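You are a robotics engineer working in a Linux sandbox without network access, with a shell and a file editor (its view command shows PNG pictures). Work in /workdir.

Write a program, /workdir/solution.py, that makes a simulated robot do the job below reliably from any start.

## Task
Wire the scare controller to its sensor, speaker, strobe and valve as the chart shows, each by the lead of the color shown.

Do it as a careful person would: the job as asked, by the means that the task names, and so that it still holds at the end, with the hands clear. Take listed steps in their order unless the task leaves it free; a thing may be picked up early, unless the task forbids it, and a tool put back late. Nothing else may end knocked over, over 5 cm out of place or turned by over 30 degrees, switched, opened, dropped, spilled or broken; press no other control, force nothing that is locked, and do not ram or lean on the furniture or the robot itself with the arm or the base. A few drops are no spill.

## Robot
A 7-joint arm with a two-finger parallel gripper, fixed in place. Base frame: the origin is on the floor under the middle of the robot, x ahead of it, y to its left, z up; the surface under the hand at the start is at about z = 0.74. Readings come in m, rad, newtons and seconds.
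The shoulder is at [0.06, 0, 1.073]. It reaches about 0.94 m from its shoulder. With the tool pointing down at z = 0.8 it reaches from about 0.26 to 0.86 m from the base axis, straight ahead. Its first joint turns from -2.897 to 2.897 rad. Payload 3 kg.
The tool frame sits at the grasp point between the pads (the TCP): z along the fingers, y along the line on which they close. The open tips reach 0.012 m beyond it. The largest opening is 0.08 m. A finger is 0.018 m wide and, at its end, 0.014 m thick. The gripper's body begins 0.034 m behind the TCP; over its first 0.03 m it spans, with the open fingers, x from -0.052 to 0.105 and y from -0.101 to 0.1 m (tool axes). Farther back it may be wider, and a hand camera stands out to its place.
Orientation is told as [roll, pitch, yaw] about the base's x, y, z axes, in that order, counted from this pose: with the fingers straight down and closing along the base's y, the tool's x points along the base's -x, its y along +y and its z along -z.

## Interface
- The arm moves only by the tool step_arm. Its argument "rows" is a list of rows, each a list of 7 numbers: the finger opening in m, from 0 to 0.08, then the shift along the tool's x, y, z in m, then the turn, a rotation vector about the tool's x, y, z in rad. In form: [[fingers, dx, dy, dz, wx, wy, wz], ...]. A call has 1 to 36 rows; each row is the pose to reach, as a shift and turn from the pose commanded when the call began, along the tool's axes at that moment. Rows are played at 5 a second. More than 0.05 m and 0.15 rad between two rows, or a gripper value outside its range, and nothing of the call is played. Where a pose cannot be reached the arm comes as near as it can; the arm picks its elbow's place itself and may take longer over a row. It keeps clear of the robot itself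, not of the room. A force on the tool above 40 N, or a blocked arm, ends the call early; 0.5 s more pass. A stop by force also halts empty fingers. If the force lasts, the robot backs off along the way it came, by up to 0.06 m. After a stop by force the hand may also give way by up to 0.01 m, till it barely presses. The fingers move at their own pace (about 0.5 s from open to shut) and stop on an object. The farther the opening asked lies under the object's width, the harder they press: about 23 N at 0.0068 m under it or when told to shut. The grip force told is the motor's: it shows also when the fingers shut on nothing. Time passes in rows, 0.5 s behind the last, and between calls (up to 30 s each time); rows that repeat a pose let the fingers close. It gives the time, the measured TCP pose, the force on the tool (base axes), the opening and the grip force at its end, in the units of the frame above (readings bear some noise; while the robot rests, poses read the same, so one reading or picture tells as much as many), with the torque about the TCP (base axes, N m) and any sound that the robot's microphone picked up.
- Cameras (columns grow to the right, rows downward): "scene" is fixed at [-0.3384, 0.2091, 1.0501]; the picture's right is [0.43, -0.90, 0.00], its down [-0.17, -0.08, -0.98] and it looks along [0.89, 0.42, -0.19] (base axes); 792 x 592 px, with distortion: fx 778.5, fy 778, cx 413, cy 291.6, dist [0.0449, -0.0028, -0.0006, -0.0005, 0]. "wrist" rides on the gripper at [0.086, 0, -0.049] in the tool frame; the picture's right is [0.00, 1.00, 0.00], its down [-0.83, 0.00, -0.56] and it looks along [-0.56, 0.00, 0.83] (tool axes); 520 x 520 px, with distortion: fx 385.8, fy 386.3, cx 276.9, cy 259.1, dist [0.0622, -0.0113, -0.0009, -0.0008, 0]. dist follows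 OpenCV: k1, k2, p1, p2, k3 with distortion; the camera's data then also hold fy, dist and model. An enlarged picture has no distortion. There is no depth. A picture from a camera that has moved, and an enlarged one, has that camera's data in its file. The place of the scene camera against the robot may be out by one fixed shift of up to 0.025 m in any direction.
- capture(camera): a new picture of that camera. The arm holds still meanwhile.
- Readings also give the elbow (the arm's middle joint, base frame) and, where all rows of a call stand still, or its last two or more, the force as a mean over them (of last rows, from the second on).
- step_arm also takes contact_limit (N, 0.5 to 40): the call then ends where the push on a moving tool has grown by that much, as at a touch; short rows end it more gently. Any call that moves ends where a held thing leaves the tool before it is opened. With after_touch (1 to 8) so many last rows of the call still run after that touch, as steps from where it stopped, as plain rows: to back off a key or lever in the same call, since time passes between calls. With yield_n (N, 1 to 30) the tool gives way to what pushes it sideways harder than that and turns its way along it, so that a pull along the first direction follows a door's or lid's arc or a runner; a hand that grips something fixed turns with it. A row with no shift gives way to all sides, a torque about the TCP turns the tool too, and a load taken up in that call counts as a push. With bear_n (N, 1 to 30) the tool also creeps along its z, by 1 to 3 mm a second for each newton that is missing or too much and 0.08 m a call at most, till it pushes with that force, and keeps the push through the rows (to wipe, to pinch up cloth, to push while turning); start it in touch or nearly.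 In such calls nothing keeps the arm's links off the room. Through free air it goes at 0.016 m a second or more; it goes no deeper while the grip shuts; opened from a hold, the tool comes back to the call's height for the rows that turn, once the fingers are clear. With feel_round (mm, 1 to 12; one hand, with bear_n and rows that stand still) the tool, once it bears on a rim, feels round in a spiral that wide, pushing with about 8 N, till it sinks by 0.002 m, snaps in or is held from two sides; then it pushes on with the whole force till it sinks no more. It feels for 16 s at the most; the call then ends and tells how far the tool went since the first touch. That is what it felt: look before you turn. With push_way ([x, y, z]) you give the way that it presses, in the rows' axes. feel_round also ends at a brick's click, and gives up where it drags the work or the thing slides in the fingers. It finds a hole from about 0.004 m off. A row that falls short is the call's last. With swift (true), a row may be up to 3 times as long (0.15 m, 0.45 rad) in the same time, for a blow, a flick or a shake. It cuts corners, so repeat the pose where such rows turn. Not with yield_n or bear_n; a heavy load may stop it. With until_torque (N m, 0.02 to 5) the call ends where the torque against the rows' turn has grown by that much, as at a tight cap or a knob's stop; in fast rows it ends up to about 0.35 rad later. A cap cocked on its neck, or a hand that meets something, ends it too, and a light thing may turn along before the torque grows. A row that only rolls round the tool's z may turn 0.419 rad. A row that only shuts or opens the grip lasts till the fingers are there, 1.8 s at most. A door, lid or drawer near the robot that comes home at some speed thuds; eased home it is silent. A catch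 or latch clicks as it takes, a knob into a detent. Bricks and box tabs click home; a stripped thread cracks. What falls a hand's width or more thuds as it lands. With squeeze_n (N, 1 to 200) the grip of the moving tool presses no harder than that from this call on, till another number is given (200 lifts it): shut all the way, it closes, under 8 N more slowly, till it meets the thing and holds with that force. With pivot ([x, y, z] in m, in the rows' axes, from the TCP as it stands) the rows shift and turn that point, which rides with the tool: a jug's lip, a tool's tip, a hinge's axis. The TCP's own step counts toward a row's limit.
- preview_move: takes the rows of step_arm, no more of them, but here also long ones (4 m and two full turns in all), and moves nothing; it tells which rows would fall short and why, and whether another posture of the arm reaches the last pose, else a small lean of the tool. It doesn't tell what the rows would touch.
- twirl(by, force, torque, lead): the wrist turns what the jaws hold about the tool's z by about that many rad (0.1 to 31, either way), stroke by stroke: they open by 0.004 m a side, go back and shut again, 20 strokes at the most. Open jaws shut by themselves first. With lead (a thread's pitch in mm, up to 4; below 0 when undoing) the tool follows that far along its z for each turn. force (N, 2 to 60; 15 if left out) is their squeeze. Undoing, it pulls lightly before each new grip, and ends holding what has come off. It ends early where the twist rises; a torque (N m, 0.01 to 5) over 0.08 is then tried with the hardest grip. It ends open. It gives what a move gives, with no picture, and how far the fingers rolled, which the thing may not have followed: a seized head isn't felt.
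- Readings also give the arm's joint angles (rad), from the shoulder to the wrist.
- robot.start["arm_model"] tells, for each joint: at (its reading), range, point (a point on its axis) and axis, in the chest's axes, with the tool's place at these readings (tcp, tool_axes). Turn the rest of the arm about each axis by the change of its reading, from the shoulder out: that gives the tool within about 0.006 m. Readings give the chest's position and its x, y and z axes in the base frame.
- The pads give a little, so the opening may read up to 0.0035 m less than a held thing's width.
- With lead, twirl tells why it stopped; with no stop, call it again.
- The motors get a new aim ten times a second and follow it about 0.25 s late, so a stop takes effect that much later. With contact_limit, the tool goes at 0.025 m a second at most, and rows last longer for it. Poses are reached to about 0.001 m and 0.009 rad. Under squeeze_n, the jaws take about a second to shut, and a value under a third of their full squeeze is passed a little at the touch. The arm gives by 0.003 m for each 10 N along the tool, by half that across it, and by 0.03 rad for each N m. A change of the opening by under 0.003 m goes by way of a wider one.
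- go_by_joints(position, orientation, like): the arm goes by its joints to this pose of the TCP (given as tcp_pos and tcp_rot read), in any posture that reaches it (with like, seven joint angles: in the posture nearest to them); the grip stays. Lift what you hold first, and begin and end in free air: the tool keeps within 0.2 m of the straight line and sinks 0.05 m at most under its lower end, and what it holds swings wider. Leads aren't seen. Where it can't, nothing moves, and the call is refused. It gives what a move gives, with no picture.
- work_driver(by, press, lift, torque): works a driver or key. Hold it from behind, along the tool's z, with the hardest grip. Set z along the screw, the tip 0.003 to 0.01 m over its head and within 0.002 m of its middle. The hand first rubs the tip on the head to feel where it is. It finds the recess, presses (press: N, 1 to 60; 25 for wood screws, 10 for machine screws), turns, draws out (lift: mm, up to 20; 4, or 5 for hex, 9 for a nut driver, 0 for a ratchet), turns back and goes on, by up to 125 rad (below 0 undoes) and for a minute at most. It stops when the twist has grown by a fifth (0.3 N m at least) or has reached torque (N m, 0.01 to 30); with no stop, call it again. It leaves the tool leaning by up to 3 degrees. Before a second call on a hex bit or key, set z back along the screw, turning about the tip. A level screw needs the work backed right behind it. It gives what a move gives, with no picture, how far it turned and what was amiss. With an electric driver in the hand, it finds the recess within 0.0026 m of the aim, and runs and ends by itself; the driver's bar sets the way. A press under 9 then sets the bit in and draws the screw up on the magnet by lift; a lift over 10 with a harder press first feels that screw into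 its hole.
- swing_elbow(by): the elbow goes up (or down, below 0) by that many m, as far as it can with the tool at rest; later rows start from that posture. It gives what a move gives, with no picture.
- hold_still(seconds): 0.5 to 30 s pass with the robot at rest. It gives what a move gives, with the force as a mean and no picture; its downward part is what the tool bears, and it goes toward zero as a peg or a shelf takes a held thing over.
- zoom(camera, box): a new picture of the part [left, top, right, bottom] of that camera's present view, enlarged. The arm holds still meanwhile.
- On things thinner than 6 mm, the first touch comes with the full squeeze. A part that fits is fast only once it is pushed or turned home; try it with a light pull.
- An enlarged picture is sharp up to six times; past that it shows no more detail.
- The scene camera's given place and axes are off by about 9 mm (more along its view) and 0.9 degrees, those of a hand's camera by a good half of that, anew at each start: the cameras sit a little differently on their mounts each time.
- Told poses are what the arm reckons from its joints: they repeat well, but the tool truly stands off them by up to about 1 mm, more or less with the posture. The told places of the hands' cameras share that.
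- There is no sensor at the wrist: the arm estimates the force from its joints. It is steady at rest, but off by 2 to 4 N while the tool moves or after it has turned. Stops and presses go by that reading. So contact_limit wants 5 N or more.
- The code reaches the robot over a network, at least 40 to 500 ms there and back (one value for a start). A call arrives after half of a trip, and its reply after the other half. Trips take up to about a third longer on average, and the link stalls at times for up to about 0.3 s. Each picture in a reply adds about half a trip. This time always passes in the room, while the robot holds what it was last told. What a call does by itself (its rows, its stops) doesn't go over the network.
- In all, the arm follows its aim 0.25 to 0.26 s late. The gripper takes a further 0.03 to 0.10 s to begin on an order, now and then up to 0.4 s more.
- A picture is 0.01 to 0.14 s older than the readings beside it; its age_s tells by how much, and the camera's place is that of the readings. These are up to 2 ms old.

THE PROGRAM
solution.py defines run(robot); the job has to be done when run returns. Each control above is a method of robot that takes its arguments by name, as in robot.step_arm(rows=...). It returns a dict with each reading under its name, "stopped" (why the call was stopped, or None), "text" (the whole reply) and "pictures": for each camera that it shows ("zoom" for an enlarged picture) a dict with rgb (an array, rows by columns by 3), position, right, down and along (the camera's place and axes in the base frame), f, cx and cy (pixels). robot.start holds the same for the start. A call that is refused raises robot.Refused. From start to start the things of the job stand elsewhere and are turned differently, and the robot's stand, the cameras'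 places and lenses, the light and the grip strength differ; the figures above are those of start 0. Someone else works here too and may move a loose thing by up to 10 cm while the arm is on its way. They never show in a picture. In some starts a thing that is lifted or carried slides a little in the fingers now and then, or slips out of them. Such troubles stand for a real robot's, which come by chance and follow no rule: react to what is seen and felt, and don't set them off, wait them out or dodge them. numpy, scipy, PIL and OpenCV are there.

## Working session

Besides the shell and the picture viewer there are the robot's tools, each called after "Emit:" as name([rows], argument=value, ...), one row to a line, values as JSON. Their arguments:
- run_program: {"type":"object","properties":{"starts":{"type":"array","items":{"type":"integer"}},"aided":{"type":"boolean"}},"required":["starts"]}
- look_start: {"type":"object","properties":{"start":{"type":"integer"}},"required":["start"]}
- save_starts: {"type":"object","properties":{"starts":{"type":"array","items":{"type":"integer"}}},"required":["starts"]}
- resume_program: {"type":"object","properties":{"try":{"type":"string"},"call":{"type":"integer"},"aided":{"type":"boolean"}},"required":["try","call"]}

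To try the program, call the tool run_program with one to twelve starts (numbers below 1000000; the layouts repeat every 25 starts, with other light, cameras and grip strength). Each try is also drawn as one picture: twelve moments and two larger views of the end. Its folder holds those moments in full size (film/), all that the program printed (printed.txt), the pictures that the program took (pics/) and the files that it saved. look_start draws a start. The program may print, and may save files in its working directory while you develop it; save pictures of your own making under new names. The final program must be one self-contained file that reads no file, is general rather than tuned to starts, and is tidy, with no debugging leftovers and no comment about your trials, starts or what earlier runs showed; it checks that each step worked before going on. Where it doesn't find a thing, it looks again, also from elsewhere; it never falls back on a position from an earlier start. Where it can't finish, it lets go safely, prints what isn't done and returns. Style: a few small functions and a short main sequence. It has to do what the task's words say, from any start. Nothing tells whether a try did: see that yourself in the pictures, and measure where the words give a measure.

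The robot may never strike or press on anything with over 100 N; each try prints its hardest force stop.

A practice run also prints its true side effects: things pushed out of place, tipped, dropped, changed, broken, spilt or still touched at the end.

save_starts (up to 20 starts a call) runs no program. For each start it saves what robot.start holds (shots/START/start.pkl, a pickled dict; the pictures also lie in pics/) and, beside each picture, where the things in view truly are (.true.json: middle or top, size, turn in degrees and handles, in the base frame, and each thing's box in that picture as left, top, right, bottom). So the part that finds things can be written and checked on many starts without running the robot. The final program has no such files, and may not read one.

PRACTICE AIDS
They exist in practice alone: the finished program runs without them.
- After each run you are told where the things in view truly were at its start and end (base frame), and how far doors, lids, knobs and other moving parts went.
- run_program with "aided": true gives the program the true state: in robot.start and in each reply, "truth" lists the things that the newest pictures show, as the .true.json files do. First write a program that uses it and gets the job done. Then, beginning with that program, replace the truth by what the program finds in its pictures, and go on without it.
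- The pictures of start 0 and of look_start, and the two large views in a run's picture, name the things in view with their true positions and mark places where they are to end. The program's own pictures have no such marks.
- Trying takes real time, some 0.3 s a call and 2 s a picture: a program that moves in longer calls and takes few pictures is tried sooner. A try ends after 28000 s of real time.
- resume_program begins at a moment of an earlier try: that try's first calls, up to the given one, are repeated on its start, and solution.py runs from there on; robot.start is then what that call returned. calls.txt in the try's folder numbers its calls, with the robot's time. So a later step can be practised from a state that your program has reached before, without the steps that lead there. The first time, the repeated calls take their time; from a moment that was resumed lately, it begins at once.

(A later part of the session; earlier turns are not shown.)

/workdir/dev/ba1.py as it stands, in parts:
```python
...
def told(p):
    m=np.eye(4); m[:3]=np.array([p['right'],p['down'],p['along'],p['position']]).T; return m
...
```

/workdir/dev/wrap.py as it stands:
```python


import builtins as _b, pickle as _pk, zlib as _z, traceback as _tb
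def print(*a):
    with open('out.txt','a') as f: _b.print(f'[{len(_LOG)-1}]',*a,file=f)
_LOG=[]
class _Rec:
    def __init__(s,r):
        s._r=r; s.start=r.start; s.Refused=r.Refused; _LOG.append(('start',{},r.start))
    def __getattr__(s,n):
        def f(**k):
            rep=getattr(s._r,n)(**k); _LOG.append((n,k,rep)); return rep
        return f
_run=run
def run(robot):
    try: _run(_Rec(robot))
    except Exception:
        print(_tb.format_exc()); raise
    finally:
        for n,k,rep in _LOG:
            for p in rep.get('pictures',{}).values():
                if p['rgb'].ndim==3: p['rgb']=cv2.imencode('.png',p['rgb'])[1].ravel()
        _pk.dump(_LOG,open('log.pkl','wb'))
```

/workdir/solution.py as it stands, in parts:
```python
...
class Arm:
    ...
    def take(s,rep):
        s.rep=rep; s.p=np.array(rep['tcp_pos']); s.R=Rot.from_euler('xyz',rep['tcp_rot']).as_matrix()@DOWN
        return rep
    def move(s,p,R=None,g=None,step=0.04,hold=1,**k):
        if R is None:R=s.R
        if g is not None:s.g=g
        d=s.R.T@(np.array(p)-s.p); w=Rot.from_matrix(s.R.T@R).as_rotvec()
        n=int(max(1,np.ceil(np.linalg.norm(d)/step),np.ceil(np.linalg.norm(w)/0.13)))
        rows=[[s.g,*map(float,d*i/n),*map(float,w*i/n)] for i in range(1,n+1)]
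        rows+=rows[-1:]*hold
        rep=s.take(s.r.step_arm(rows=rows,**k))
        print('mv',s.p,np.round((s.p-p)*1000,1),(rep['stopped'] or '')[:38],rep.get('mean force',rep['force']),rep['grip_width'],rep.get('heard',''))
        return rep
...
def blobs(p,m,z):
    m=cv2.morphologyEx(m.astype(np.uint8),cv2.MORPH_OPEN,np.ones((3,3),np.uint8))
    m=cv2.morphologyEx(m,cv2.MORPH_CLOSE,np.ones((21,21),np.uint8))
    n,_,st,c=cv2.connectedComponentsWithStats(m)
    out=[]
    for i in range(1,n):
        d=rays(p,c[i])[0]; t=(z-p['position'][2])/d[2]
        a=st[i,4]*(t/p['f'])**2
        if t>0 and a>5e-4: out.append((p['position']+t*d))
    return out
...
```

View /workdir/pics/a.png

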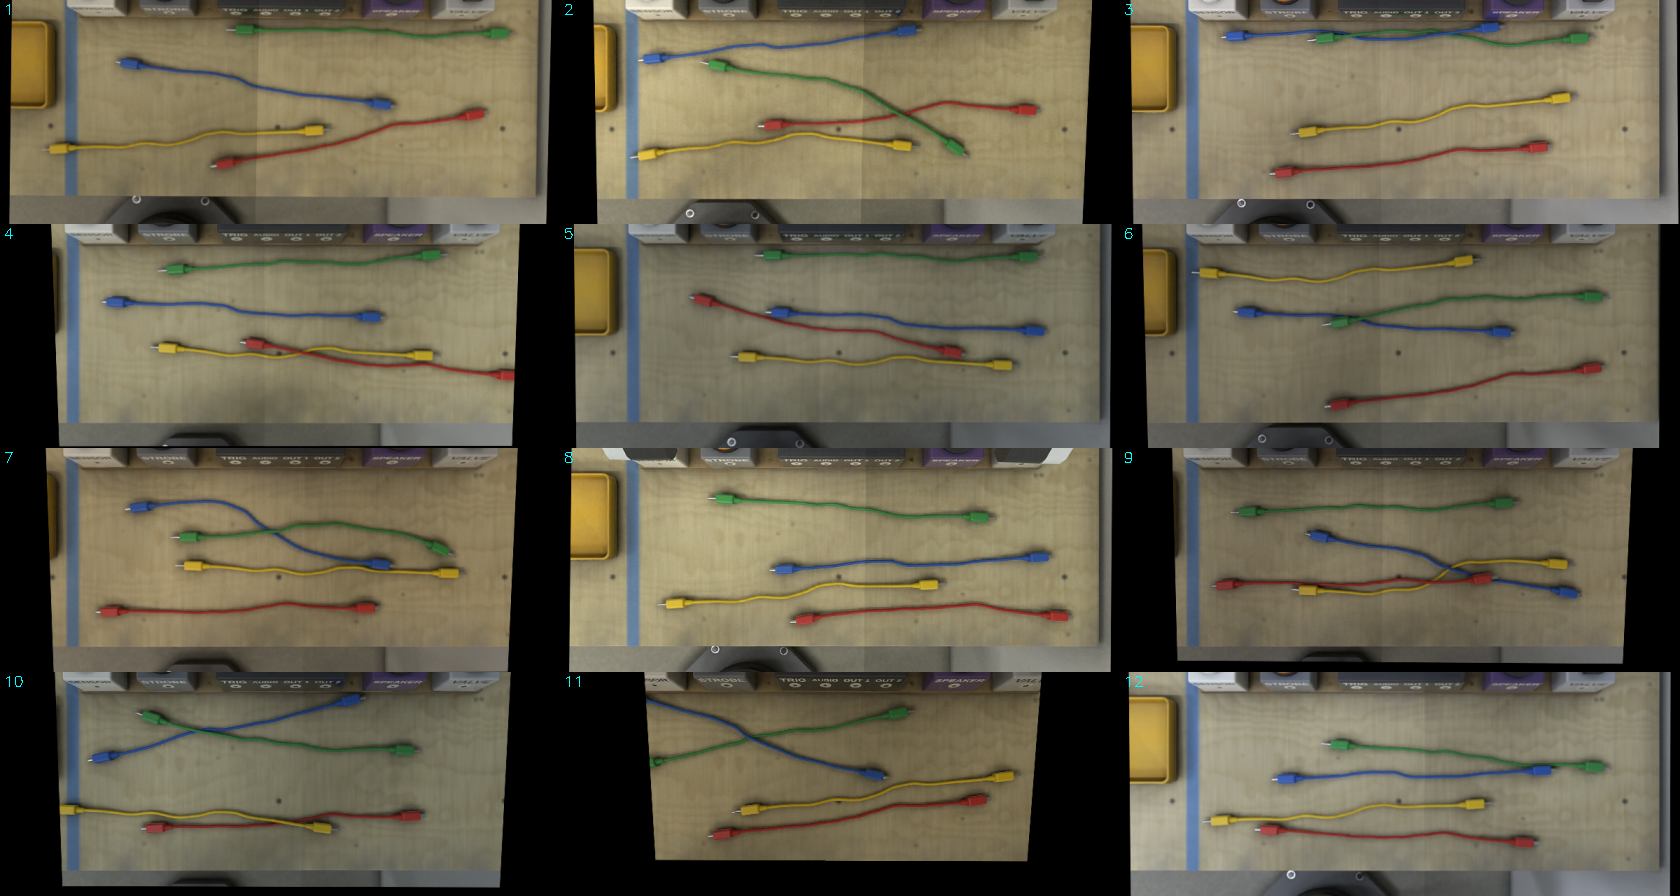

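```bash
cd /workdir
cat > dev/build.sh <<'E'
cd /workdir; cat dev/sol.py ${1:+dev/$1.py} dev/trace.py dev/wrap.py > solution.py; python3 -m py_compile solution.py
E
cat > dev/sol.py <<'E'
"""Wire the scare controller to its four devices as the chart shows.

The hand camera finds the row of boxes and is calibrated on their jacks and on the finger pads.
From then on all places are in the row's frame: x along the boxes, y into them from their front
faces, z up from the table. Poses are 4 x 4 matrices; a plug's x axis points along its pin.
"""
from collections import Counter, namedtuple
from itertools import product

import cv2
import numpy as np
from scipy.optimize import least_squares
from scipy.spatial.transform import Rotation

TABLE_Z = 0.74
JACK_X = {"SENSOR": -0.235, "STROBE": -0.15, "TRIG": -0.06, "AUDIO": -0.02,
          "OUT 1": 0.02, "OUT 2": 0.06, "SPEAKER": 0.15, "VALVE": 0.235}
JACK_Z = 0.036
RINGED_JACKS = ("STROBE", "TRIG", "AUDIO", "OUT 1", "OUT 2", "SPEAKER")
# The chart's rows from the top: the two jacks, and the length of the pin that they take.
CHART_ROWS = ((("TRIG", "SENSOR"), 0.014), (("AUDIO", "SPEAKER"), 0.014),
              (("OUT 1", "STROBE"), 0.010), (("OUT 2", "VALVE"), 0.010))
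# Hue and its tolerance in degrees, and the least saturation.
LEAD_TINTS = {"yellow": (51, 11, 0.52), "green": (128, 42, 0.33),
              "red": (358, 20, 0.42), "blue": (225, 20, 0.52)}
SPEAKER_TINT, DOME_TINT = (285, 35, 0.25), (27, 10, 0.7)

BODY = np.array([0.013, 0.0065, 0.0065])  # half the size of a plug's body
BOOT_END = -0.023
LEAN = 18  # degrees that the hand leans back to stay clear of the boxes
CARRY_Z = 0.09
MAP_X, MAP_Y = np.arange(-0.42, 0.42, 0.001), np.arange(-0.30, 0.12, 0.001)

Lead = namedtuple("Lead", "color jacks pin")
Plug = namedtuple("Plug", "lead pose")
Grasp = namedtuple("Grasp", "cost kind pose opening")


class Setback(Exception):
    """A step didn't work; the hand has to let go and look again."""


# ---------------------------------------------------------------- geometry

def make_pose(place=(0, 0, 0), rotvec=(0, 0, 0)):
    pose = np.eye(4)
    pose[:3, :3] = Rotation.from_rotvec(rotvec).as_matrix()
    pose[:3, 3] = place
    return pose


def flat_pose(place, yaw):
    return make_pose(place, (0, 0, np.radians(yaw)))


def tool_pose(place, yaw, lean=LEAN, roll=0):
    """Fingers down and camera facing along yaw, leaning back, rolled about the level heading."""
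    return (flat_pose(place, yaw) @ make_pose(rotvec=(np.radians(-roll), 0, 0))
            @ make_pose(rotvec=(0, np.radians(180 - lean), 0)))


def moved(pose, by):
    return make_pose(by) @ pose


def at_height(pose, z):
    return moved(pose, (0, 0, z - pose[2, 3]))


def apply(pose, points):
    return np.asarray(points) @ pose[:3, :3].T + pose[:3, 3]


def heading(vector):
    return np.degrees(np.arctan2(vector[1], vector[0]))


def rotvec_of(pose):
    return Rotation.from_matrix(pose[:3, :3]).as_rotvec()


def lattice(xs, ys, zs):
    return np.stack(np.meshgrid(xs, ys, zs, indexing="ij"), -1).squeeze()


def jack_place(jack):
    return np.array([JACK_X[jack], 0, JACK_Z])


inverse = np.linalg.inv
CAMERA = make_pose((0.0858, 0, -0.0488), (0, -0.5972, 0)) @ flat_pose((0, 0, 0), 90)


# ---------------------------------------------------------------- camera and arm

class View:
    """A picture with its camera's pose."""

    def __init__(self, picture, gains=1.0):
        self.rgb = (picture["rgb"] * gains / 255).astype(np.float32)
        self.lens = np.array([[picture["f"], 0, picture["cx"]],
                              [0, picture.get("fy", picture["f"]), picture["cy"]], [0, 0, 1]])
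        self.dist = np.array(picture.get("dist", np.zeros(5)), float)
        self.told = np.eye(4)
        self.told[:3] = np.transpose([picture[k] for k in ("right", "down", "along", "position")])
        self.pose = self.told
        self.hsv = cv2.cvtColor(cv2.GaussianBlur(self.rgb, (0, 0), 0.8), cv2.COLOR_RGB2HSV)

    def pixels(self, points):
        local = apply(inverse(self.pose), points)
        x, y = (local[..., i] / np.maximum(local[..., 2], 1e-4) for i in (0, 1))
        k1, k2, p1, p2, k3 = self.dist
        r = np.minimum(x * x + y * y, 2)
        swell = 1 + r * (k1 + r * (k2 + r * k3))
        bent = np.stack([x * swell + 2 * p1 * x * y + p2 * (r + 2 * x * x),
                         y * swell + 2 * p2 * x * y + p1 * (r + 2 * y * y)], -1)
        return bent * self.lens.diagonal()[:2] + self.lens[:2, 2]

    def rays(self, pixels):
        flat = cv2.undistortPoints(np.array(pixels, float).reshape(-1, 1, 2), self.lens, self.dist)
        rays = np.c_[flat[:, 0], np.ones(len(flat))] @ self.pose[:3, :3].T
        return rays / np.linalg.norm(rays, axis=1, keepdims=True)

    def on_plane(self, pixels, axis, value):
        rays = self.rays(pixels)
        return self.pose[:3, 3] + rays * ((value - self.pose[axis, 3]) / rays[:, [axis]])

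    def sample(self, image, points):
        """The image's values at a grid of points in space; 0 where they are out of view."""
        return cv2.remap(image.astype(np.float32), self.pixels(points).astype(np.float32), None,
                         cv2.INTER_LINEAR)

    def mask(self, tint):
        hue, saturation, value = cv2.split(self.hsv)
        near = abs((hue - tint[0] + 180) % 360 - 180) < tint[1]
        return (near & (saturation > tint[2]) & (value * saturation > 0.04)).astype(np.uint8)


class Hand:
    """The arm, the gripper and the hand camera, in the frame self.origin."""

    def __init__(self, robot):
        self.robot, self.reading = robot, robot.start
        self.origin, self.mount_error, self.gains = np.eye(4), np.eye(4), np.ones(3)
        self.opening = 0.08
        self.heard = ""

    @property
    def pose(self):
        turn = Rotation.from_euler("xyz", self.reading["tcp_rot"]).as_rotvec()
        down = tool_pose((0, 0, 0), 0, lean=0)
        return inverse(self.origin) @ make_pose(self.reading["tcp_pos"], turn) @ down

    @property
    def shoulder(self):
        start = self.robot.start
        return apply(inverse(self.origin),
                     np.add(start["chest position"], start["arm_model"]["point"][0]))

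    def wrist_turn(self, pose):
        """The tool's yaw, counted from the middle of the last joint's range."""
        return (heading(-pose[:3, 0]) - heading(pose[:3, 3] - self.shoulder) + 135) % 360 - 180

    def stretch(self, pose):
        """The share of the arm's length that the pose needs."""
        x, y, z = apply(inverse(pose), self.shoulder)
        return np.hypot(np.hypot(x, y) - 0.088, z + 0.207) / 0.719

    def reaches(self, pose):
        return self.stretch(pose) < 0.992 and abs(self.wrist_turn(pose)) < 145

    def play(self, steps, **options):
        """Run poses given from the commanded one; tell whether they ran to their end."""
        rows = [[self.opening, *step[:3, 3].tolist(), *rotvec_of(step).tolist()] for step in steps]
        self.reading = self.robot.step_arm(rows=rows, **options)
        self.heard += self.reading.get("heard", "")
        return not self.reading["stopped"]

    def path(self, goal, stride):
        """Steps along a straight line, turning the way round that the wrist allows."""
        start = self.pose
        way = goal[:3, 3] - start[:3, 3]
        yaw = heading(goal[:3, 0]) - heading(start[:3, 0])
        yaw += 360 * round((self.wrist_turn(goal) - self.wrist_turn(start) - yaw) / 360)
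        tilt = rotvec_of(inverse(flat_pose((0, 0, 0), yaw) @ start) @ goal)
        angle = np.radians(abs(yaw)) + np.linalg.norm(tilt)
        count = int(max(np.linalg.norm(way) / stride, angle / 0.14)) + 1
        level = moved(start, -start[:3, 3])
        return [inverse(level) @ flat_pose(way * t, yaw * t) @ level @ make_pose(rotvec=tilt * t)
                for t in np.linspace(0, 1, count + 1)[1:]]

    def go(self, goal, stride=0.04, **options):
        steps = self.path(goal, stride)
        if not self.play((steps + steps[-1:])[:36], **options):
            raise Setback(self.reading["stopped"])
        if len(steps) > 36:
            self.play(self.path(goal, stride)[:36], **options)

    def settle(self, goal, **options):
        for _ in range(4):
            self.go(goal, 0.015, **options)
            if np.linalg.norm((self.pose - goal)[:3, 3]) < 0.0006:
                return

    def shift(self, by, **options):
        """Move slowly from the commanded pose, also while in touch."""
        way = self.pose[:3, :3].T @ by
        count = min(int(np.linalg.norm(way) / 0.0015) + 1, 34)
        return self.play([make_pose(way * min(i / count, 1)) for i in range(1, count + 2)], **options)

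    def grip(self, opening):
        self.opening = opening
        self.play([np.eye(4)] * 3)
        return self.reading["grip_width"]

    def aim(self, target, distance, yaw=90, lean=0):
        """Go to where the camera looks at the target from that distance."""
        pose = tool_pose((0, 0, 0), yaw, lean)
        self.go(moved(pose, target - apply(pose @ CAMERA, (0, 0, distance))))

    def look(self, at=None, size=None):
        """A picture by the hand camera, or its enlarged part of that size around a point."""
        if at is None:
            return self.placed(self.robot.capture(camera="wrist")["pictures"]["wrist"])
        whole = View(self.robot.start["pictures"]["wrist"])
        whole.pose = self.pose @ CAMERA @ self.mount_error
        side = min(whole.rgb.shape[:2])
        half = int(min(whole.lens[0, 0] * size / apply(inverse(whole.pose), at)[2], side) / 2)
        u, v = np.clip(whole.pixels(at), half, side - half).astype(int).tolist()
        reply = self.robot.zoom(camera="wrist", box=[u - half, v - half, u + half, v + half])
        return self.placed(reply["pictures"]["zoom"])

    def placed(self, picture):
        view = View(picture, self.gains)
        view.pose = inverse(self.origin) @ view.told @ self.mount_error
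        return view


# ---------------------------------------------------------------- the boxes and the chart

def disk(width):
    return cv2.getStructuringElement(cv2.MORPH_ELLIPSE, (width, width))


def patches(view, tint, height):
    """The places of the larger patches of a tint, taken to be at that height."""
    mask = cv2.morphologyEx(view.mask(tint), cv2.MORPH_OPEN, disk(3))
    _, _, stats, middles = cv2.connectedComponentsWithStats(
        cv2.morphologyEx(mask, cv2.MORPH_CLOSE, disk(25)))
    for area, middle in zip(stats[1:, cv2.CC_STAT_AREA], middles[1:]):
        place = view.on_plane(middle, 2, height)[0]
        if np.sqrt(area) * apply(inverse(view.pose), place)[2] / view.lens[0, 0] > 0.022:
            yield place


def spot_row(view):
    """The row's rough pose from the purple speaker and the strobe's orange dome, or None."""
    for speaker, dome in product(patches(view, SPEAKER_TINT, TABLE_Z + 0.04),
                                 patches(view, DOME_TINT, TABLE_Z + 0.08)):
        if abs(np.linalg.norm((speaker - dome)[:2]) - JACK_X["SPEAKER"] + JACK_X["STROBE"]) < 0.045:
            middle = flat_pose((*(speaker + dome)[:2] / 2, TABLE_Z), heading(speaker - dome))
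            return middle @ make_pose((0, -0.022, 0))
    return None


def find_row(hand):
    """Look for the row where the scene camera shows it, else all around the hand's start."""
    seen = spot_row(View(hand.robot.start["pictures"]["scene"]))
    bearing = heading(hand.pose[:3, 3])
    guesses = [flat_pose((0, 0, TABLE_Z), bearing + turn - 90) @ make_pose((0, 0.7, 0))
               for turn in (0, 25, 50, -25, -50)]
    for row in guesses if seen is None else [seen] + guesses:
        for _ in range(2):
            hand.aim(apply(row, (0, -0.03, JACK_Z)), 0.48, heading(row[:3, 1]))
            row = spot_row(hand.look())
            if row is None:
                break
        else:
            return row
    raise Setback("the row of boxes isn't in sight")


def best_match(patch, template):
    """The score of the template's best place, and that place in cells from the patch's middle."""
    scores = cv2.matchTemplate(patch, cv2.GaussianBlur(template.astype(np.float32), (0, 0), 1),
                               cv2.TM_CCOEFF_NORMED)
    cell = np.unravel_index(scores.argmax(), scores.shape)
    return scores.max(), cell - (np.array(scores.shape) - 1) / 2


def find_rings(view, within):
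    """Pairs of a jack's place and the pixel at which its light ring shows."""
    cell = 0.0002
    radius = np.hypot(*np.mgrid[-47:48, -47:48]) * cell
    span = np.arange(-47 - round(within / cell), 48 + round(within / cell)) * cell
    for place in map(jack_place, RINGED_JACKS):
        patch = view.sample(view.rgb.mean(2), place + lattice(span, 0, span))
        score, (x, z) = best_match(patch, (radius > 0.003) & (radius < 0.0075))
        if score > 0.72 and patch.all():
            yield place, view.pixels(place + (x * cell, 0, z * cell))


def find_pads(hand, view):
    """Pairs of a dark finger pad's outer corner, in the tool's frame, and its pixel."""
    cell = 0.0001
    span = np.arange(-80, 81) * cell
    view.pose = CAMERA @ hand.mount_error
    for side in (-1, 1):
        corner = np.array([0.009, side * (hand.reading["grip_width"] / 2 + 0.009), 0.0095])
        patch = view.sample(view.rgb.max(2), corner + lattice(0, side * span, span))
        score, (y, z) = best_match(np.log(patch + 0.04), np.mgrid[-30:31, -30:31].max(0) > 0)
        if score > 0.85:
            yield corner, view.pixels(corner + (0, side * y * cell, z * cell))


def adjust(hand, rings, pads=()):
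    """Fit the row's pose and the camera's mounting error to the marks seen so far."""
    rough = hand.origin

    def misses(x):
        hand.origin, hand.mount_error = rough @ make_pose(x[:3], (0, 0, x[3])), make_pose(x[4:7], x[7:])
        parts = [x[4:7] * 60, x[7:] * 30, [(hand.origin[2, 3] - TABLE_Z) * 60]]
        for view, place, pixel in rings:
            view.pose = inverse(hand.origin) @ view.told @ hand.mount_error
            parts.append(view.pixels(place) - pixel)
        for view, place, pixel in pads:
            view.pose = CAMERA @ hand.mount_error
            parts.append((view.pixels(place) - pixel) * 2)
        return np.concatenate(parts)

    return misses(least_squares(misses, np.zeros(10), loss="soft_l1", x_scale=0.01).x)


def calibrate(hand):
    """Find the row exactly, with the camera's mounting error and its white balance."""
    rings = []
    for x, distance, yaw, lean in ((0, 0.42, 90, LEAN), (0, 0.3, 90, -5), (0.1, 0.26, 120, 5),
                                   (0.09, 0.17, 90, LEAN), (-0.1, 0.26, 60, 5),
                                   (-0.13, 0.2, 90, LEAN)):
        hand.aim((x, 0, JACK_Z), distance, yaw, lean)
        view = hand.look()
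        rings += [(view, *mark) for mark in find_rings(view, 0.01 if rings else 0.019)]
        adjust(hand, rings)
    white = view.sample(view.rgb, jack_place("SENSOR") + lattice(
        np.linspace(0.011, 0.02, 10), 0, np.linspace(-0.012, 0, 10))).mean((0, 1))
    if len(rings) < 12 or not white.all():
        raise Setback("the jacks aren't in sight")
    hand.gains = white.mean() / white
    hand.opening = 0.05
    for x in (0, 0.1, -0.1, 0.2):
        hand.go(tool_pose((x, -0.22, 0.12), 90, -15))
        view = hand.look()
        pads = [(view, *mark) for mark in find_pads(hand, view)]
        if len(pads) == 2 and np.median(abs(adjust(hand, rings, pads))) < 1:
            return
    raise Setback("the hand camera can't be calibrated")


def read_chart(hand):
    """The leads, by the order of the colored bars on the chart behind the boxes."""
    hand.opening = 0.08
    for x in (0, 0.08, -0.08):
        hand.aim((x, 0.22, 0.13), 0.55, lean=25)
        view, bars = hand.look(), []
        for color, tint in LEAD_TINTS.items():
            for outline in cv2.findContours(view.mask(tint), cv2.RETR_EXTERNAL, cv2.CHAIN_APPROX_NONE)[0]:
                points = view.on_plane(outline, 1, 0.22)
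                length, _, height = np.ptp(points, axis=0)
                if length > max(0.08, 2 * height) and points[:, 2].min() > -0.04:
                    bars.append((points[:, 2].mean(), color))
        colors = [color for _, color in sorted(bars, reverse=True)]
        if sorted(colors) == sorted(LEAD_TINTS):
            return [Lead(color, *row) for color, row in zip(colors, CHART_ROWS)]
    raise Setback("the chart can't be read")


# ---------------------------------------------------------------- plugs in pictures

def plug_distance(points):
    """The signed distance of points from a plug's rounded body, its boot and its cord."""
    beyond = abs(points) - BODY + 0.0022
    body = np.linalg.norm(np.maximum(beyond, 0), axis=-1) + np.minimum(beyond.max(-1), 0) - 0.0022
    radius = np.interp(points[..., 0], (BOOT_END - 0.001, BOOT_END, -BODY[0]), (0.002, 0.0028, 0.004))
    tail = np.maximum(np.linalg.norm(points[..., 1:], axis=-1) - radius, points[..., 0])
    return np.minimum(body, tail)


def outline_rays(view, color):
    """Rays along the outline of a color, except where another lead hides it."""
    mask = cv2.morphologyEx(view.mask(LEAD_TINTS[color]), cv2.MORPH_OPEN, disk(5))
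    others = sum(view.mask(tint) for name, tint in LEAD_TINTS.items() if name != color)
    others = cv2.dilate(cv2.morphologyEx(others, cv2.MORPH_OPEN, disk(5)), disk(11))
    rows, columns = np.nonzero(cv2.morphologyEx(mask, cv2.MORPH_GRADIENT, disk(3)) > others)
    if len(rows) < 50:
        raise Setback(f"the {color} plug isn't in sight")
    return view.rays(np.c_[columns, rows][::7])


def fit_plug(view, plug, leeway):
    """The pose near the plug's at which its shape meets its outline in the picture.

    leeway holds the likely error of the three shifts and the three turns, in the plug's axes.
    """
    rays, eye = outline_rays(view, plug.lead.color), view.pose[:3, 3]
    depths = np.linalg.norm(plug.pose[:3, 3] - eye) + np.linspace(-0.035, 0.025, 61)
    lines = eye + rays[:, None] * depths[:, None]

    def pose_of(x):
        return plug.pose @ make_pose(*(x * leeway).reshape(2, 3))

    def misses(x, lines, scale):
        gaps = plug_distance(apply(inverse(pose_of(x)), lines)).min(1) / scale
        return np.r_[gaps / np.hypot(1, gaps), x]

    x = np.zeros(6)
    for scale in (0.003, 0.001, 0.0004):
        local = apply(inverse(pose_of(x)), lines)
        gaps = plug_distance(local)
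        along = local[np.arange(len(local)), gaps.argmin(1), 0]
        near = lines[(abs(gaps.min(1)) < 0.002 + 2 * scale) & (along > BOOT_END)]
        fit = least_squares(misses, x, args=(near, scale), diff_step=None, max_nfev=15)
        x = fit.x
    inside = apply(pose_of(x), lattice(np.linspace(-0.02, 0.01, 9), (-0.002, 0.002), 0))
    if (abs(fit.fun[:-6]) < 0.7).sum() < max(40, len(near) / 2) or \
            view.sample(view.mask(LEAD_TINTS[plug.lead.color]), inside).mean() < 0.5:
        raise Setback(f"the {plug.lead.color} plug isn't where it was expected")
    return Plug(plug.lead, pose_of(x))


ON_TABLE = np.array([0.004, 0.004, 0.001, 0.1, 0.04, 0.2])
IN_FINGERS = np.array([0.002, 0.001, 0.003, 0.02, 0.1, 0.02])
IN_JACK = np.array([0.004, 0.001, 0.0002, 0.2, 0.01, 0.01])
E
cat > dev/trace.py <<'E'


_play=Hand.play
def _p(self,steps,**o):
    r=_play(self,steps,**o); q=self.reading
    print('   mv',np.round(self.pose[:3,3]*1000,1),'yaw %.0f'%heading(-self.pose[:3,0]),(q['stopped'] or '')[11:60],'F',q['force'],'w',q['grip_width'],q.get('heard',''))
    return r
Hand.play=_p
_fit=fit_plug
def fit_plug(view,plug,leeway):
    r=_fit(view,plug,leeway); d=inverse(plug.pose)@r.pose
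    print('  fit',plug.lead.color,np.round(r.pose[:3,3]*1000,1),'hd %.0f'%heading(r.pose[:3,0]),'d',np.round(d[:3,3]*1000,1),np.round(np.degrees(rotvec_of(d)),1))
    return r
E
cat > dev/exp.py <<'E'


def run(robot):
    hand=Hand(robot)
    hand.origin=find_row(hand); calibrate(hand); print('origin',hand.origin[:3,3],heading(hand.origin[:3,0]),hand.mount_error[:3,3],hand.gains)
    leads=read_chart(hand); print([l.color for l in leads])
    def truth():
        hand.opening=0.08
        hand.aim((-0.01,-0.13,0),0.58,lean=-15)
        r=robot.capture(camera='wrist')
        return [(t['name'].split()[0],apply(inverse(hand.origin),t['centre'])) for t in r['truth'] if 'plug' in t['name']]
    T=truth()
    hand.look((-0.18,-0.13,0),0.42); hand.look((0.18,-0.13,0),0.42)
    hs=[0.0085,0.0095,0.0105,0.0115]*2
    for i,(c,p) in enumerate(T):
        lead=[l for l in leads if l.color==c][0]
        o=[q for cc,q in T if cc==c and q is not p][0]
        plug=Plug(lead,flat_pose(p,heading(p-o)))
        try:
          if p[1]<-0.115 and i%2==0:
            print('SIDE',c,p)
            hand.opening=0.026
            G=lambda:tool_pose(apply(plug.pose,(-0.004,0,0))+(0,0,0.0087),heading(plug.pose[:3,0]))
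            hand.go(at_height(G(),0.1)); hand.go(at_height(G(),0.07))
            plug=fit_plug(hand.look(plug.pose[:3,3],0.07),plug,ON_TABLE)
            hand.settle(moved(G(),(0,0,0.02))); hand.shift((G()-hand.pose)[:3,3],contact_limit=8)
            hand.grip(0); held=inverse(hand.pose)@plug.pose
            hand.go(at_height(hand.pose,0.05),0.01)
            fit_plug(hand.look(apply(hand.pose,held[:3,3]),0.045),Plug(lead,hand.pose@held),IN_FINGERS)
            hand.go(G(),0.01); hand.grip(0.026)
          else:
            h=hs[(i+int(abs(T[0][1][0])*1e4))%4]
            print('ENDS',c,p,h)
            hand.opening=0.04
            yaw=lambda:90+np.clip((heading(plug.pose[:3,0])+90)%180-90,plug.pose[1,3]*300,-plug.pose[1,3]*300)
            def G():
                q=plug.pose[:3,3].copy(); y=min(q[1]-0.005,-0.0145); back=q[1]-y
                return tool_pose((q[0],y,q[2]-0.0065+h+0.0126-back*0.325),yaw())
            hand.go(moved(at_height(G(),0.1),(0,-0.02,0))); hand.go(at_height(G(),0.07))
            plug=fit_plug(hand.look(plug.pose[:3,3],0.07),plug,ON_TABLE)
            hand.settle(moved(G(),(0,0,0.015)),contact_limit=10); hand.shift((G()-hand.pose)[:3,3],contact_limit=8)
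            w=hand.grip(0); hand.look(plug.pose[:3,3],0.07)
            hand.shift((0,-0.02,0.025)); hand.look(hand.pose[:3,3],0.07)
            print('RESULT',c,h,w,hand.reading['grip_width'])
            hand.shift((0,0.01,-0.024),contact_limit=8); hand.grip(0.04)
        except Setback as e:
            print('SETBACK',e); hand.grip(0.03)
        hand.go(at_height(hand.pose,0.1))
E
sh dev/build.sh exp
```

```text
(no output)
```

Emit:
run_program(starts=[1,5,8], aided=true)

```text
start 1: the program ran to its end; ended at 230 s after 115 calls; force stops 1, the hardest at 40 N; side effects: none; picture: runs/010_start1/film.png
truly, at the start (base frame, m): yellow lead middle [0.185, 0.417, 0.743]; yellow plug middle [0.002, 0.403, 0.746], turned -18.0 degrees; yellow plug middle [0.367, 0.432, 0.746], turned 12.0 degrees; green lead middle [0.447, 0.573, 0.743]; green plug middle [0.264, 0.574, 0.746], turned 8.0 degrees; green plug middle [0.63, 0.572, 0.746], turned 18.0 degrees; red lead middle [0.416, 0.419, 0.743]; red plug middle [0.239, 0.383, 0.746], turned 8.0 degrees; red plug middle [0.594, 0.455, 0.746], turned -8.0 degrees; blue lead middle [0.282, 0.497, 0.743]; blue plug middle [0.103, 0.524, 0.746], turned 8.0 degrees; blue plug middle [0.461, 0.469, 0.746], turned -5.0 degrees; scrap tray middle [-0.055, 0.52, 0.752], turned 0.0 degrees
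truly, at the end (base frame, m): yellow lead middle [0.184, 0.411, 0.743]; yellow plug middle [0.001, 0.403, 0.746], turned -45.0 degrees; yellow plug middle [0.366, 0.423, 0.746], turned 28.0 degrees; green lead middle [0.448, 0.566, 0.743]; green plug middle [0.264, 0.567, 0.746], turned 170.0 degrees; green plug middle [0.631, 0.572, 0.746], turned 176.0 degrees; red lead middle [0.415, 0.412, 0.743]; red plug middle [0.237, 0.382, 0.746], turned 7.0 degrees; blue lead middle [0.287, 0.488, 0.743]; blue plug middle [0.108, 0.517, 0.746], turned 132.0 degrees; blue plug middle [0.465, 0.459, 0.746], turned -27.0 degrees; wiring chart middle [0.334, 0.863, 0.873], turned -1.0 degrees

start 5: the program ran to its end; ended at 212 s after 131 calls; force stops 2, the hardest at 40 N; side effects: none; picture: runs/010_start5/film.png
truly, at the start (base frame, m): yellow lead middle [0.264, 0.474, 0.743]; yellow plug middle [0.081, 0.48, 0.746], turned -25.0 degrees; yellow plug middle [0.447, 0.468, 0.746], turned 5.0 degrees; green lead middle [0.3, 0.623, 0.743]; green plug middle [0.117, 0.624, 0.746], turned 8.0 degrees; green plug middle [0.483, 0.622, 0.746], turned 18.0 degrees; red lead middle [0.197, 0.521, 0.743]; red plug middle [0.02, 0.56, 0.746], turned 55.0 degrees; red plug middle [0.374, 0.487, 0.746], turned -106.0 degrees; blue lead middle [0.31, 0.53, 0.743]; blue plug middle [0.13, 0.543, 0.746], turned 12.0 degrees; blue plug middle [0.49, 0.517, 0.746], turned 1.0 degrees; scrap tray middle [-0.155, 0.57, 0.752], turned 0.0 degrees
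truly, at the end (base frame, m): yellow lead middle [0.264, 0.468, 0.743]; yellow plug middle [0.081, 0.48, 0.746], turned -33.0 degrees; yellow plug middle [0.447, 0.459, 0.746], turned 19.0 degrees; green lead middle [0.299, 0.616, 0.743]; green plug middle [0.116, 0.615, 0.746], turned 29.0 degrees; green plug middle [0.482, 0.623, 0.746], turned 41.0 degrees; red lead middle [0.197, 0.512, 0.743]; red plug middle [0.021, 0.552, 0.746], turned 67.0 degrees; red plug middle [0.374, 0.476, 0.746], turned -47.0 degrees; blue lead middle [0.312, 0.519, 0.743]; blue plug middle [0.132, 0.534, 0.746], turned 161.0 degrees; blue plug middle [0.492, 0.507, 0.746], turned -155.0 degrees; wiring chart middle [0.297, 0.884, 0.873], turned -5.0 degrees

start 8: the program ran to its end; ended at 185 s after 118 calls; force stops 4, the hardest at 40 N; side effects: none; picture: runs/010_start8/film.png
truly, at the start (base frame, m): yellow lead middle [0.211, 0.413, 0.743]; yellow plug middle [0.029, 0.398, 0.746], turned -9.0 degrees; yellow plug middle [0.393, 0.425, 0.746], turned 6.0 degrees; green lead middle [0.282, 0.534, 0.743]; green plug middle [0.099, 0.547, 0.746], turned 5.0 degrees; green plug middle [0.464, 0.521, 0.746], turned 14.0 degrees; red lead middle [0.395, 0.388, 0.743]; red plug middle [0.215, 0.375, 0.746], turned -37.0 degrees; red plug middle [0.576, 0.38, 0.746], turned -73.0 degrees; blue lead middle [0.367, 0.455, 0.743]; blue plug middle [0.186, 0.446, 0.746], turned 20.0 degrees; blue plug middle [0.547, 0.464, 0.746], turned 6.0 degrees; scrap tray middle [-0.105, 0.52, 0.752], turned 0.0 degrees
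truly, at the end (base frame, m): yellow lead middle [0.211, 0.404, 0.743]; yellow plug middle [0.028, 0.398, 0.746], turned -74.0 degrees; yellow plug middle [0.394, 0.415, 0.746], turned 56.0 degrees; green lead middle [0.282, 0.523, 0.743]; green plug middle [0.1, 0.538, 0.746], turned 4.0 degrees; green plug middle [0.465, 0.511, 0.746], turned 19.0 degrees; red lead middle [0.395, 0.386, 0.743]; red plug middle [0.215, 0.376, 0.746], turned -4.0 degrees; red plug middle [0.576, 0.38, 0.746], turned -16.0 degrees; blue lead middle [0.366, 0.45, 0.743]; blue plug middle [0.186, 0.448, 0.746], turned -96.0 degrees; blue plug middle [0.547, 0.454, 0.746], turned -74.0 degrees
```

```bash
cd /workdir; for s in 1 5 8; do grep -v -E "mv .*yaw -?[0-9]+  F" runs/010_start$s/out.txt | cut -c1-150 | grep -v ENDS; done
```

```text
[18] origin [0.31556522 0.59172789 0.74082571] -0.03070505874630914 [ 0.00329595 -0.00018451 -0.00128858] [0.93218553 0.9773089  1.1061527 ]
[20] ['yellow', 'green', 'red', 'blue']
[24] SIDE yellow [-0.31346403 -0.18889591  0.00517429]
[27]   fit yellow [-313.2 -188.2    4. ] hd -175 d [-0.3 -0.6 -1.2] [-0.5 -0.1  0.1]
[29]    mv [-309.  -187.4   14. ] yaw -175 row 15: the force on the tool changed by as much  F [-0.3, -2.0, 1.4] w 0.0259 
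[32]   fit yellow [-312.3 -187.7   41.6] hd -175 d [-0.9 -0.5  2. ] [-0.2  2.1 -0.1]
[38]   fit yellow [  48.7 -158.4    4.3] hd 6 d [-2.7  1.6 -0.9] [-6.2  1.   1.8]
[44] RESULT yellow 0.0115 0.0249 0.0249
[50]   fit green [-49.8 -16.4   4.6] hd 178 d [-1.8 -1.4 -0.5] [ 8.   0.5 -1.5]
[52]    mv [-49.5 -20.8  20.4] yaw 88 row 11: the force on the tool changed by as much  F [3.0, -0.6, 2.3] w 0.0399 
[56] RESULT green 0.0085 0.0249 0.0249
[60]    mv [284.6 -43.8  99.4] yaw 90 row 11: the force on the tool passed its limit at F [-1.9, 2.6, -0.8] w 0.0399 
[60] SETBACK stopped in row 11: the force on the tool passed its limit at 40 N (the readings are from after the stop); the commanded pose is now the m
[62] SIDE red [-0.07645335 -0.20876889  0.00517429]
[65]   fit red [ -77.  -208.2    4.7] hd -168 d [ 0.4 -0.6 -0.5] [-0.5 -0.1  0.2]
[73]   fit red [ -76.7 -206.9   41.7] hd -169 d [-0.9 -1.3  1.4] [ 0.3  3.1 -0.6]
[79]   fit red [ 277.9 -135.8    4.7] hd 13 d [-0.4  0.9 -0.5] [-9.5  0.9  1.1]
[86] RESULT red 0.0115 0.0251 0.0251
[92]   fit blue [-211.8  -64.6    4. ] hd 172 d [-0.2 -3.3 -1.2] [13.6 -0.7  0.3]
[96]    mv [-212.3  -70.    21.4] yaw 81 row 11: the force on the tool changed by as much  F [-0.5, -0.8, 2.4] w 0.0399 
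[100] RESULT blue 0.0085 0.0249 0.0249
[106]   fit blue [ 148.8 -120.     3.7] hd -8 d [ 2.9  3.2 -1.5] [-13.7   0.1   0.4]
[108]    mv [ 148.8 -124.3   21.1] yaw 82 row 12: the force on the tool changed by as much  F [-0.3, -3.8, 0.7] w 0.04 
[112] RESULT blue 0.0095 0.0249 0.0249
[20] origin [0.21509756 0.64169106 0.74078108] 0.03327411844128682 [-0.00116897 -0.00390805  0.00131304] [0.9958191  0.98384714 1.0210505 ]
[22] ['yellow', 'green', 'red', 'blue']
[26] SIDE yellow [-0.13419144 -0.16161316  0.00521892]
[29]   fit yellow [-134.2 -160.7    4.8] hd 178 d [ 0.  -0.9 -0.4] [0.4 0.2 0.3]
[35]   fit yellow [-133.2 -160.4   41.6] hd 179 d [-1.6 -0.5  2.2] [-0.4  1.2  0.8]
[36]    mv [-129.4 -161.5   15.8] yaw 178 row 5: the force on the tool passed its limit at  F [-0.1, -1.9, 0.9] w 0.0122 
[36] SETBACK stopped in row 5: the force on the tool passed its limit at 40 N (the readings are from after the stop); the commanded pose is now the me
[37]    mv [-129.3 -161.2   14.6] yaw 178 row 1: the force on the tool passed its limit at  F [-1.6, -1.9, -0.4] w 0.013 
[41]   fit yellow [ 229.7 -170.6    5.4] hd -0 d [-2.2  3.2  0.1] [-6.9  0.6  1.7]
[47] RESULT yellow 0.0105 0.0247 0.0247
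[48]    mv [ 229.8 -186.4   23.3] yaw 89 row 19: the force on the tool changed by as much  F [1.6, -0.2, 2.1] w 0.0247 
[53]   fit green [-96.6 -14.4   5.6] hd 178 d [-1.5 -3.2  0.3] [10.8  0.6 -1.6]
[59] RESULT green 0.0115 0.0247 0.0247
[65]   fit green [264.5 -15.5   5. ] hd 4 d [-3.5  4.3 -0.2] [-7.4  0.6  4. ]
[69]    mv [264.3 -19.7  31.3] yaw 94 row 6: the force on the tool changed by as much a F [-0.8, -2.2, 0.6] w 0.0398 
[73] RESULT green 0.0085 0.0 0.0
[79]   fit red [-195.3  -77.9    4.9] hd 165 d [ 0.9 -3.6 -0.3] [ 5.2 -0.3 -3.1]
[82]    mv [-195.7  -82.9   21.6] yaw 75 row 12: the force on the tool changed by as much  F [-0.2, -1.1, 0.5] w 0.04 
[86] RESULT red 0.0095 0.0247 0.0247
[92]   fit red [ 160.7 -152.1    5.2] hd -11 d [ 1.3  3.  -0. ] [-7.1  0.4  0.9]
[98] RESULT red 0.0105 0.0247 0.0247
[99]    mv [ 160.8 -167.5   23.2] yaw 79 row 19: the force on the tool changed by as much  F [-1.1, -1.5, 2.6] w 0.0247 
[104]   fit blue [-85.4 -95.    4.8] hd 177 d [ 0.5 -3.6 -0.4] [13.1 -0.5  0.7]
[113] RESULT blue 0.0115 0.0247 0.0247
[119]   fit blue [ 277.2 -120.3    4.1] hd -2 d [ 2.   4.7 -1.2] [-11.3   0.4   2. ]
[124]    mv [ 277.  -124.9   22.4] yaw 88 row 11: the force on the tool changed by as much  F [0.4, 0.0, 2.3] w 0.0398 
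[128] RESULT blue 0.0085 0.0247 0.0247
[129]    mv [ 277.1 -136.1   24.1] yaw 88 row 19: the force on the tool changed by as much  F [-1.1, 0.3, 2.0] w 0.0247 
[18] origin [0.26472873 0.59203093 0.74031411] 0.006212024513032818 [ 0.00273653  0.00611884 -0.0052602 ] [0.9591615 0.9743276 1.0740286]
[20] ['yellow', 'green', 'red', 'blue']
[24] SIDE yellow [-0.23574976 -0.19400537  0.00568589]
[27]   fit yellow [-236.2 -193.2    4.4] hd -176 d [ 0.4 -0.8 -1.3] [-0.1 -0.3  0.1]
[32]    mv [-232.7 -193.3   14.7] yaw -176 row 15: the force on the tool changed by as much  F [0.1, -0.1, 1.3] w 0.0261 
[35]   fit yellow [-235.9 -193.3   41.3] hd -176 d [-0.1 -0.2  1.8] [-0.2  3.5 -0.4]
[41]   fit yellow [ 126.4 -164.3    5. ] hd 6 d [-1.7  2.9 -0.7] [-7.5  0.8  1.4]
[47]    mv [ 126.5 -170.3   23. ] yaw 96 row 1: the force on the tool passed its limit at  F [-0.3, -0.5, -0.9] w 0.025 
[50] RESULT yellow 0.0105 0.025 0.025
[56]   fit green [-163.9  -42.4    5.1] hd 175 d [-1.6 -2.7 -0.6] [ 9.8  0.4 -0.7]
[62] RESULT green 0.0115 0.025 0.025
[68]   fit green [197.7 -67.7   5. ] hd -1 d [-1.8  3.2 -0.7] [-9.9  0.1  2.6]
[71]    mv [198.1 -72.7  22.2] yaw 88 row 12: the force on the tool changed by as much  F [-0.5, 0.2, 1.3] w 0.0402 
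[75] RESULT green 0.0085 0.025 0.025
[76]    mv [198.  -83.1  23. ] yaw 88 row 19: the force on the tool changed by as much  F [-0.8, 1.2, 0.5] w 0.025 
[78] SIDE red [-0.04975226 -0.21702553  0.00568589]
[81]   fit red [ -51.4 -216.2    4.9] hd -170 d [ 1.7 -0.8 -0.7] [-1.8  1.1  8.8]
[86]    mv [ -47.2 -216.    18. ] yaw -170 row 13: the force on the tool changed by as much  F [-0.6, -1.4, 1.6] w 0.0257 
[89]   fit red [ -52.  -216.2   37.4] hd -171 d [ 0.5 -0.2  0.7] [ 0.1  2.4 -0.2]
[93]    mv [ 281.5 -234.4  100. ] yaw 98 row 14: the force on the tool passed its limit at F [-2.0, 0.3, -0.6] w 0.0402 
[93] SETBACK stopped in row 14: the force on the tool passed its limit at 40 N (the readings are from after the stop); the commanded pose is now the m
[95] SIDE blue [-0.07874456 -0.14602239  0.00568589]
[98]   fit blue [ -82.4 -144.4    3.4] hd -177 d [ 3.6 -1.8 -2.3] [-1.5  0.  -0.1]
[101]    mv [ -78.4 -144.3   14.6] yaw -177 row 1: the force on the tool passed its limit at  F [-0.4, -0.4, 1.0] w 0.0125 
[103]   fit blue [ -84.9 -144.6   40.5] hd -177 d [ 2.4 -0.4  1.5] [ 1.   0.4 -0.2]
[104]    mv [ -78.6 -144.2   14.7] yaw -177 row 5: the force on the tool passed its limit at  F [-0.7, -0.8, 1.0] w 0.0125 
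[104] SETBACK stopped in row 5: the force on the tool passed its limit at 40 N (the readings are from after the stop); the commanded pose is now the m
[109]   fit blue [ 281.7 -123.6    4. ] hd 4 d [-0.3  4.4 -1.6] [-14.6   0.4   0.8]
[111]    mv [ 282.  -129.    22.5] yaw 94 row 12: the force on the tool changed by as much  F [-0.8, 0.2, 1.8] w 0.0406 
[115] RESULT blue 0.0085 0.025 0.025
```

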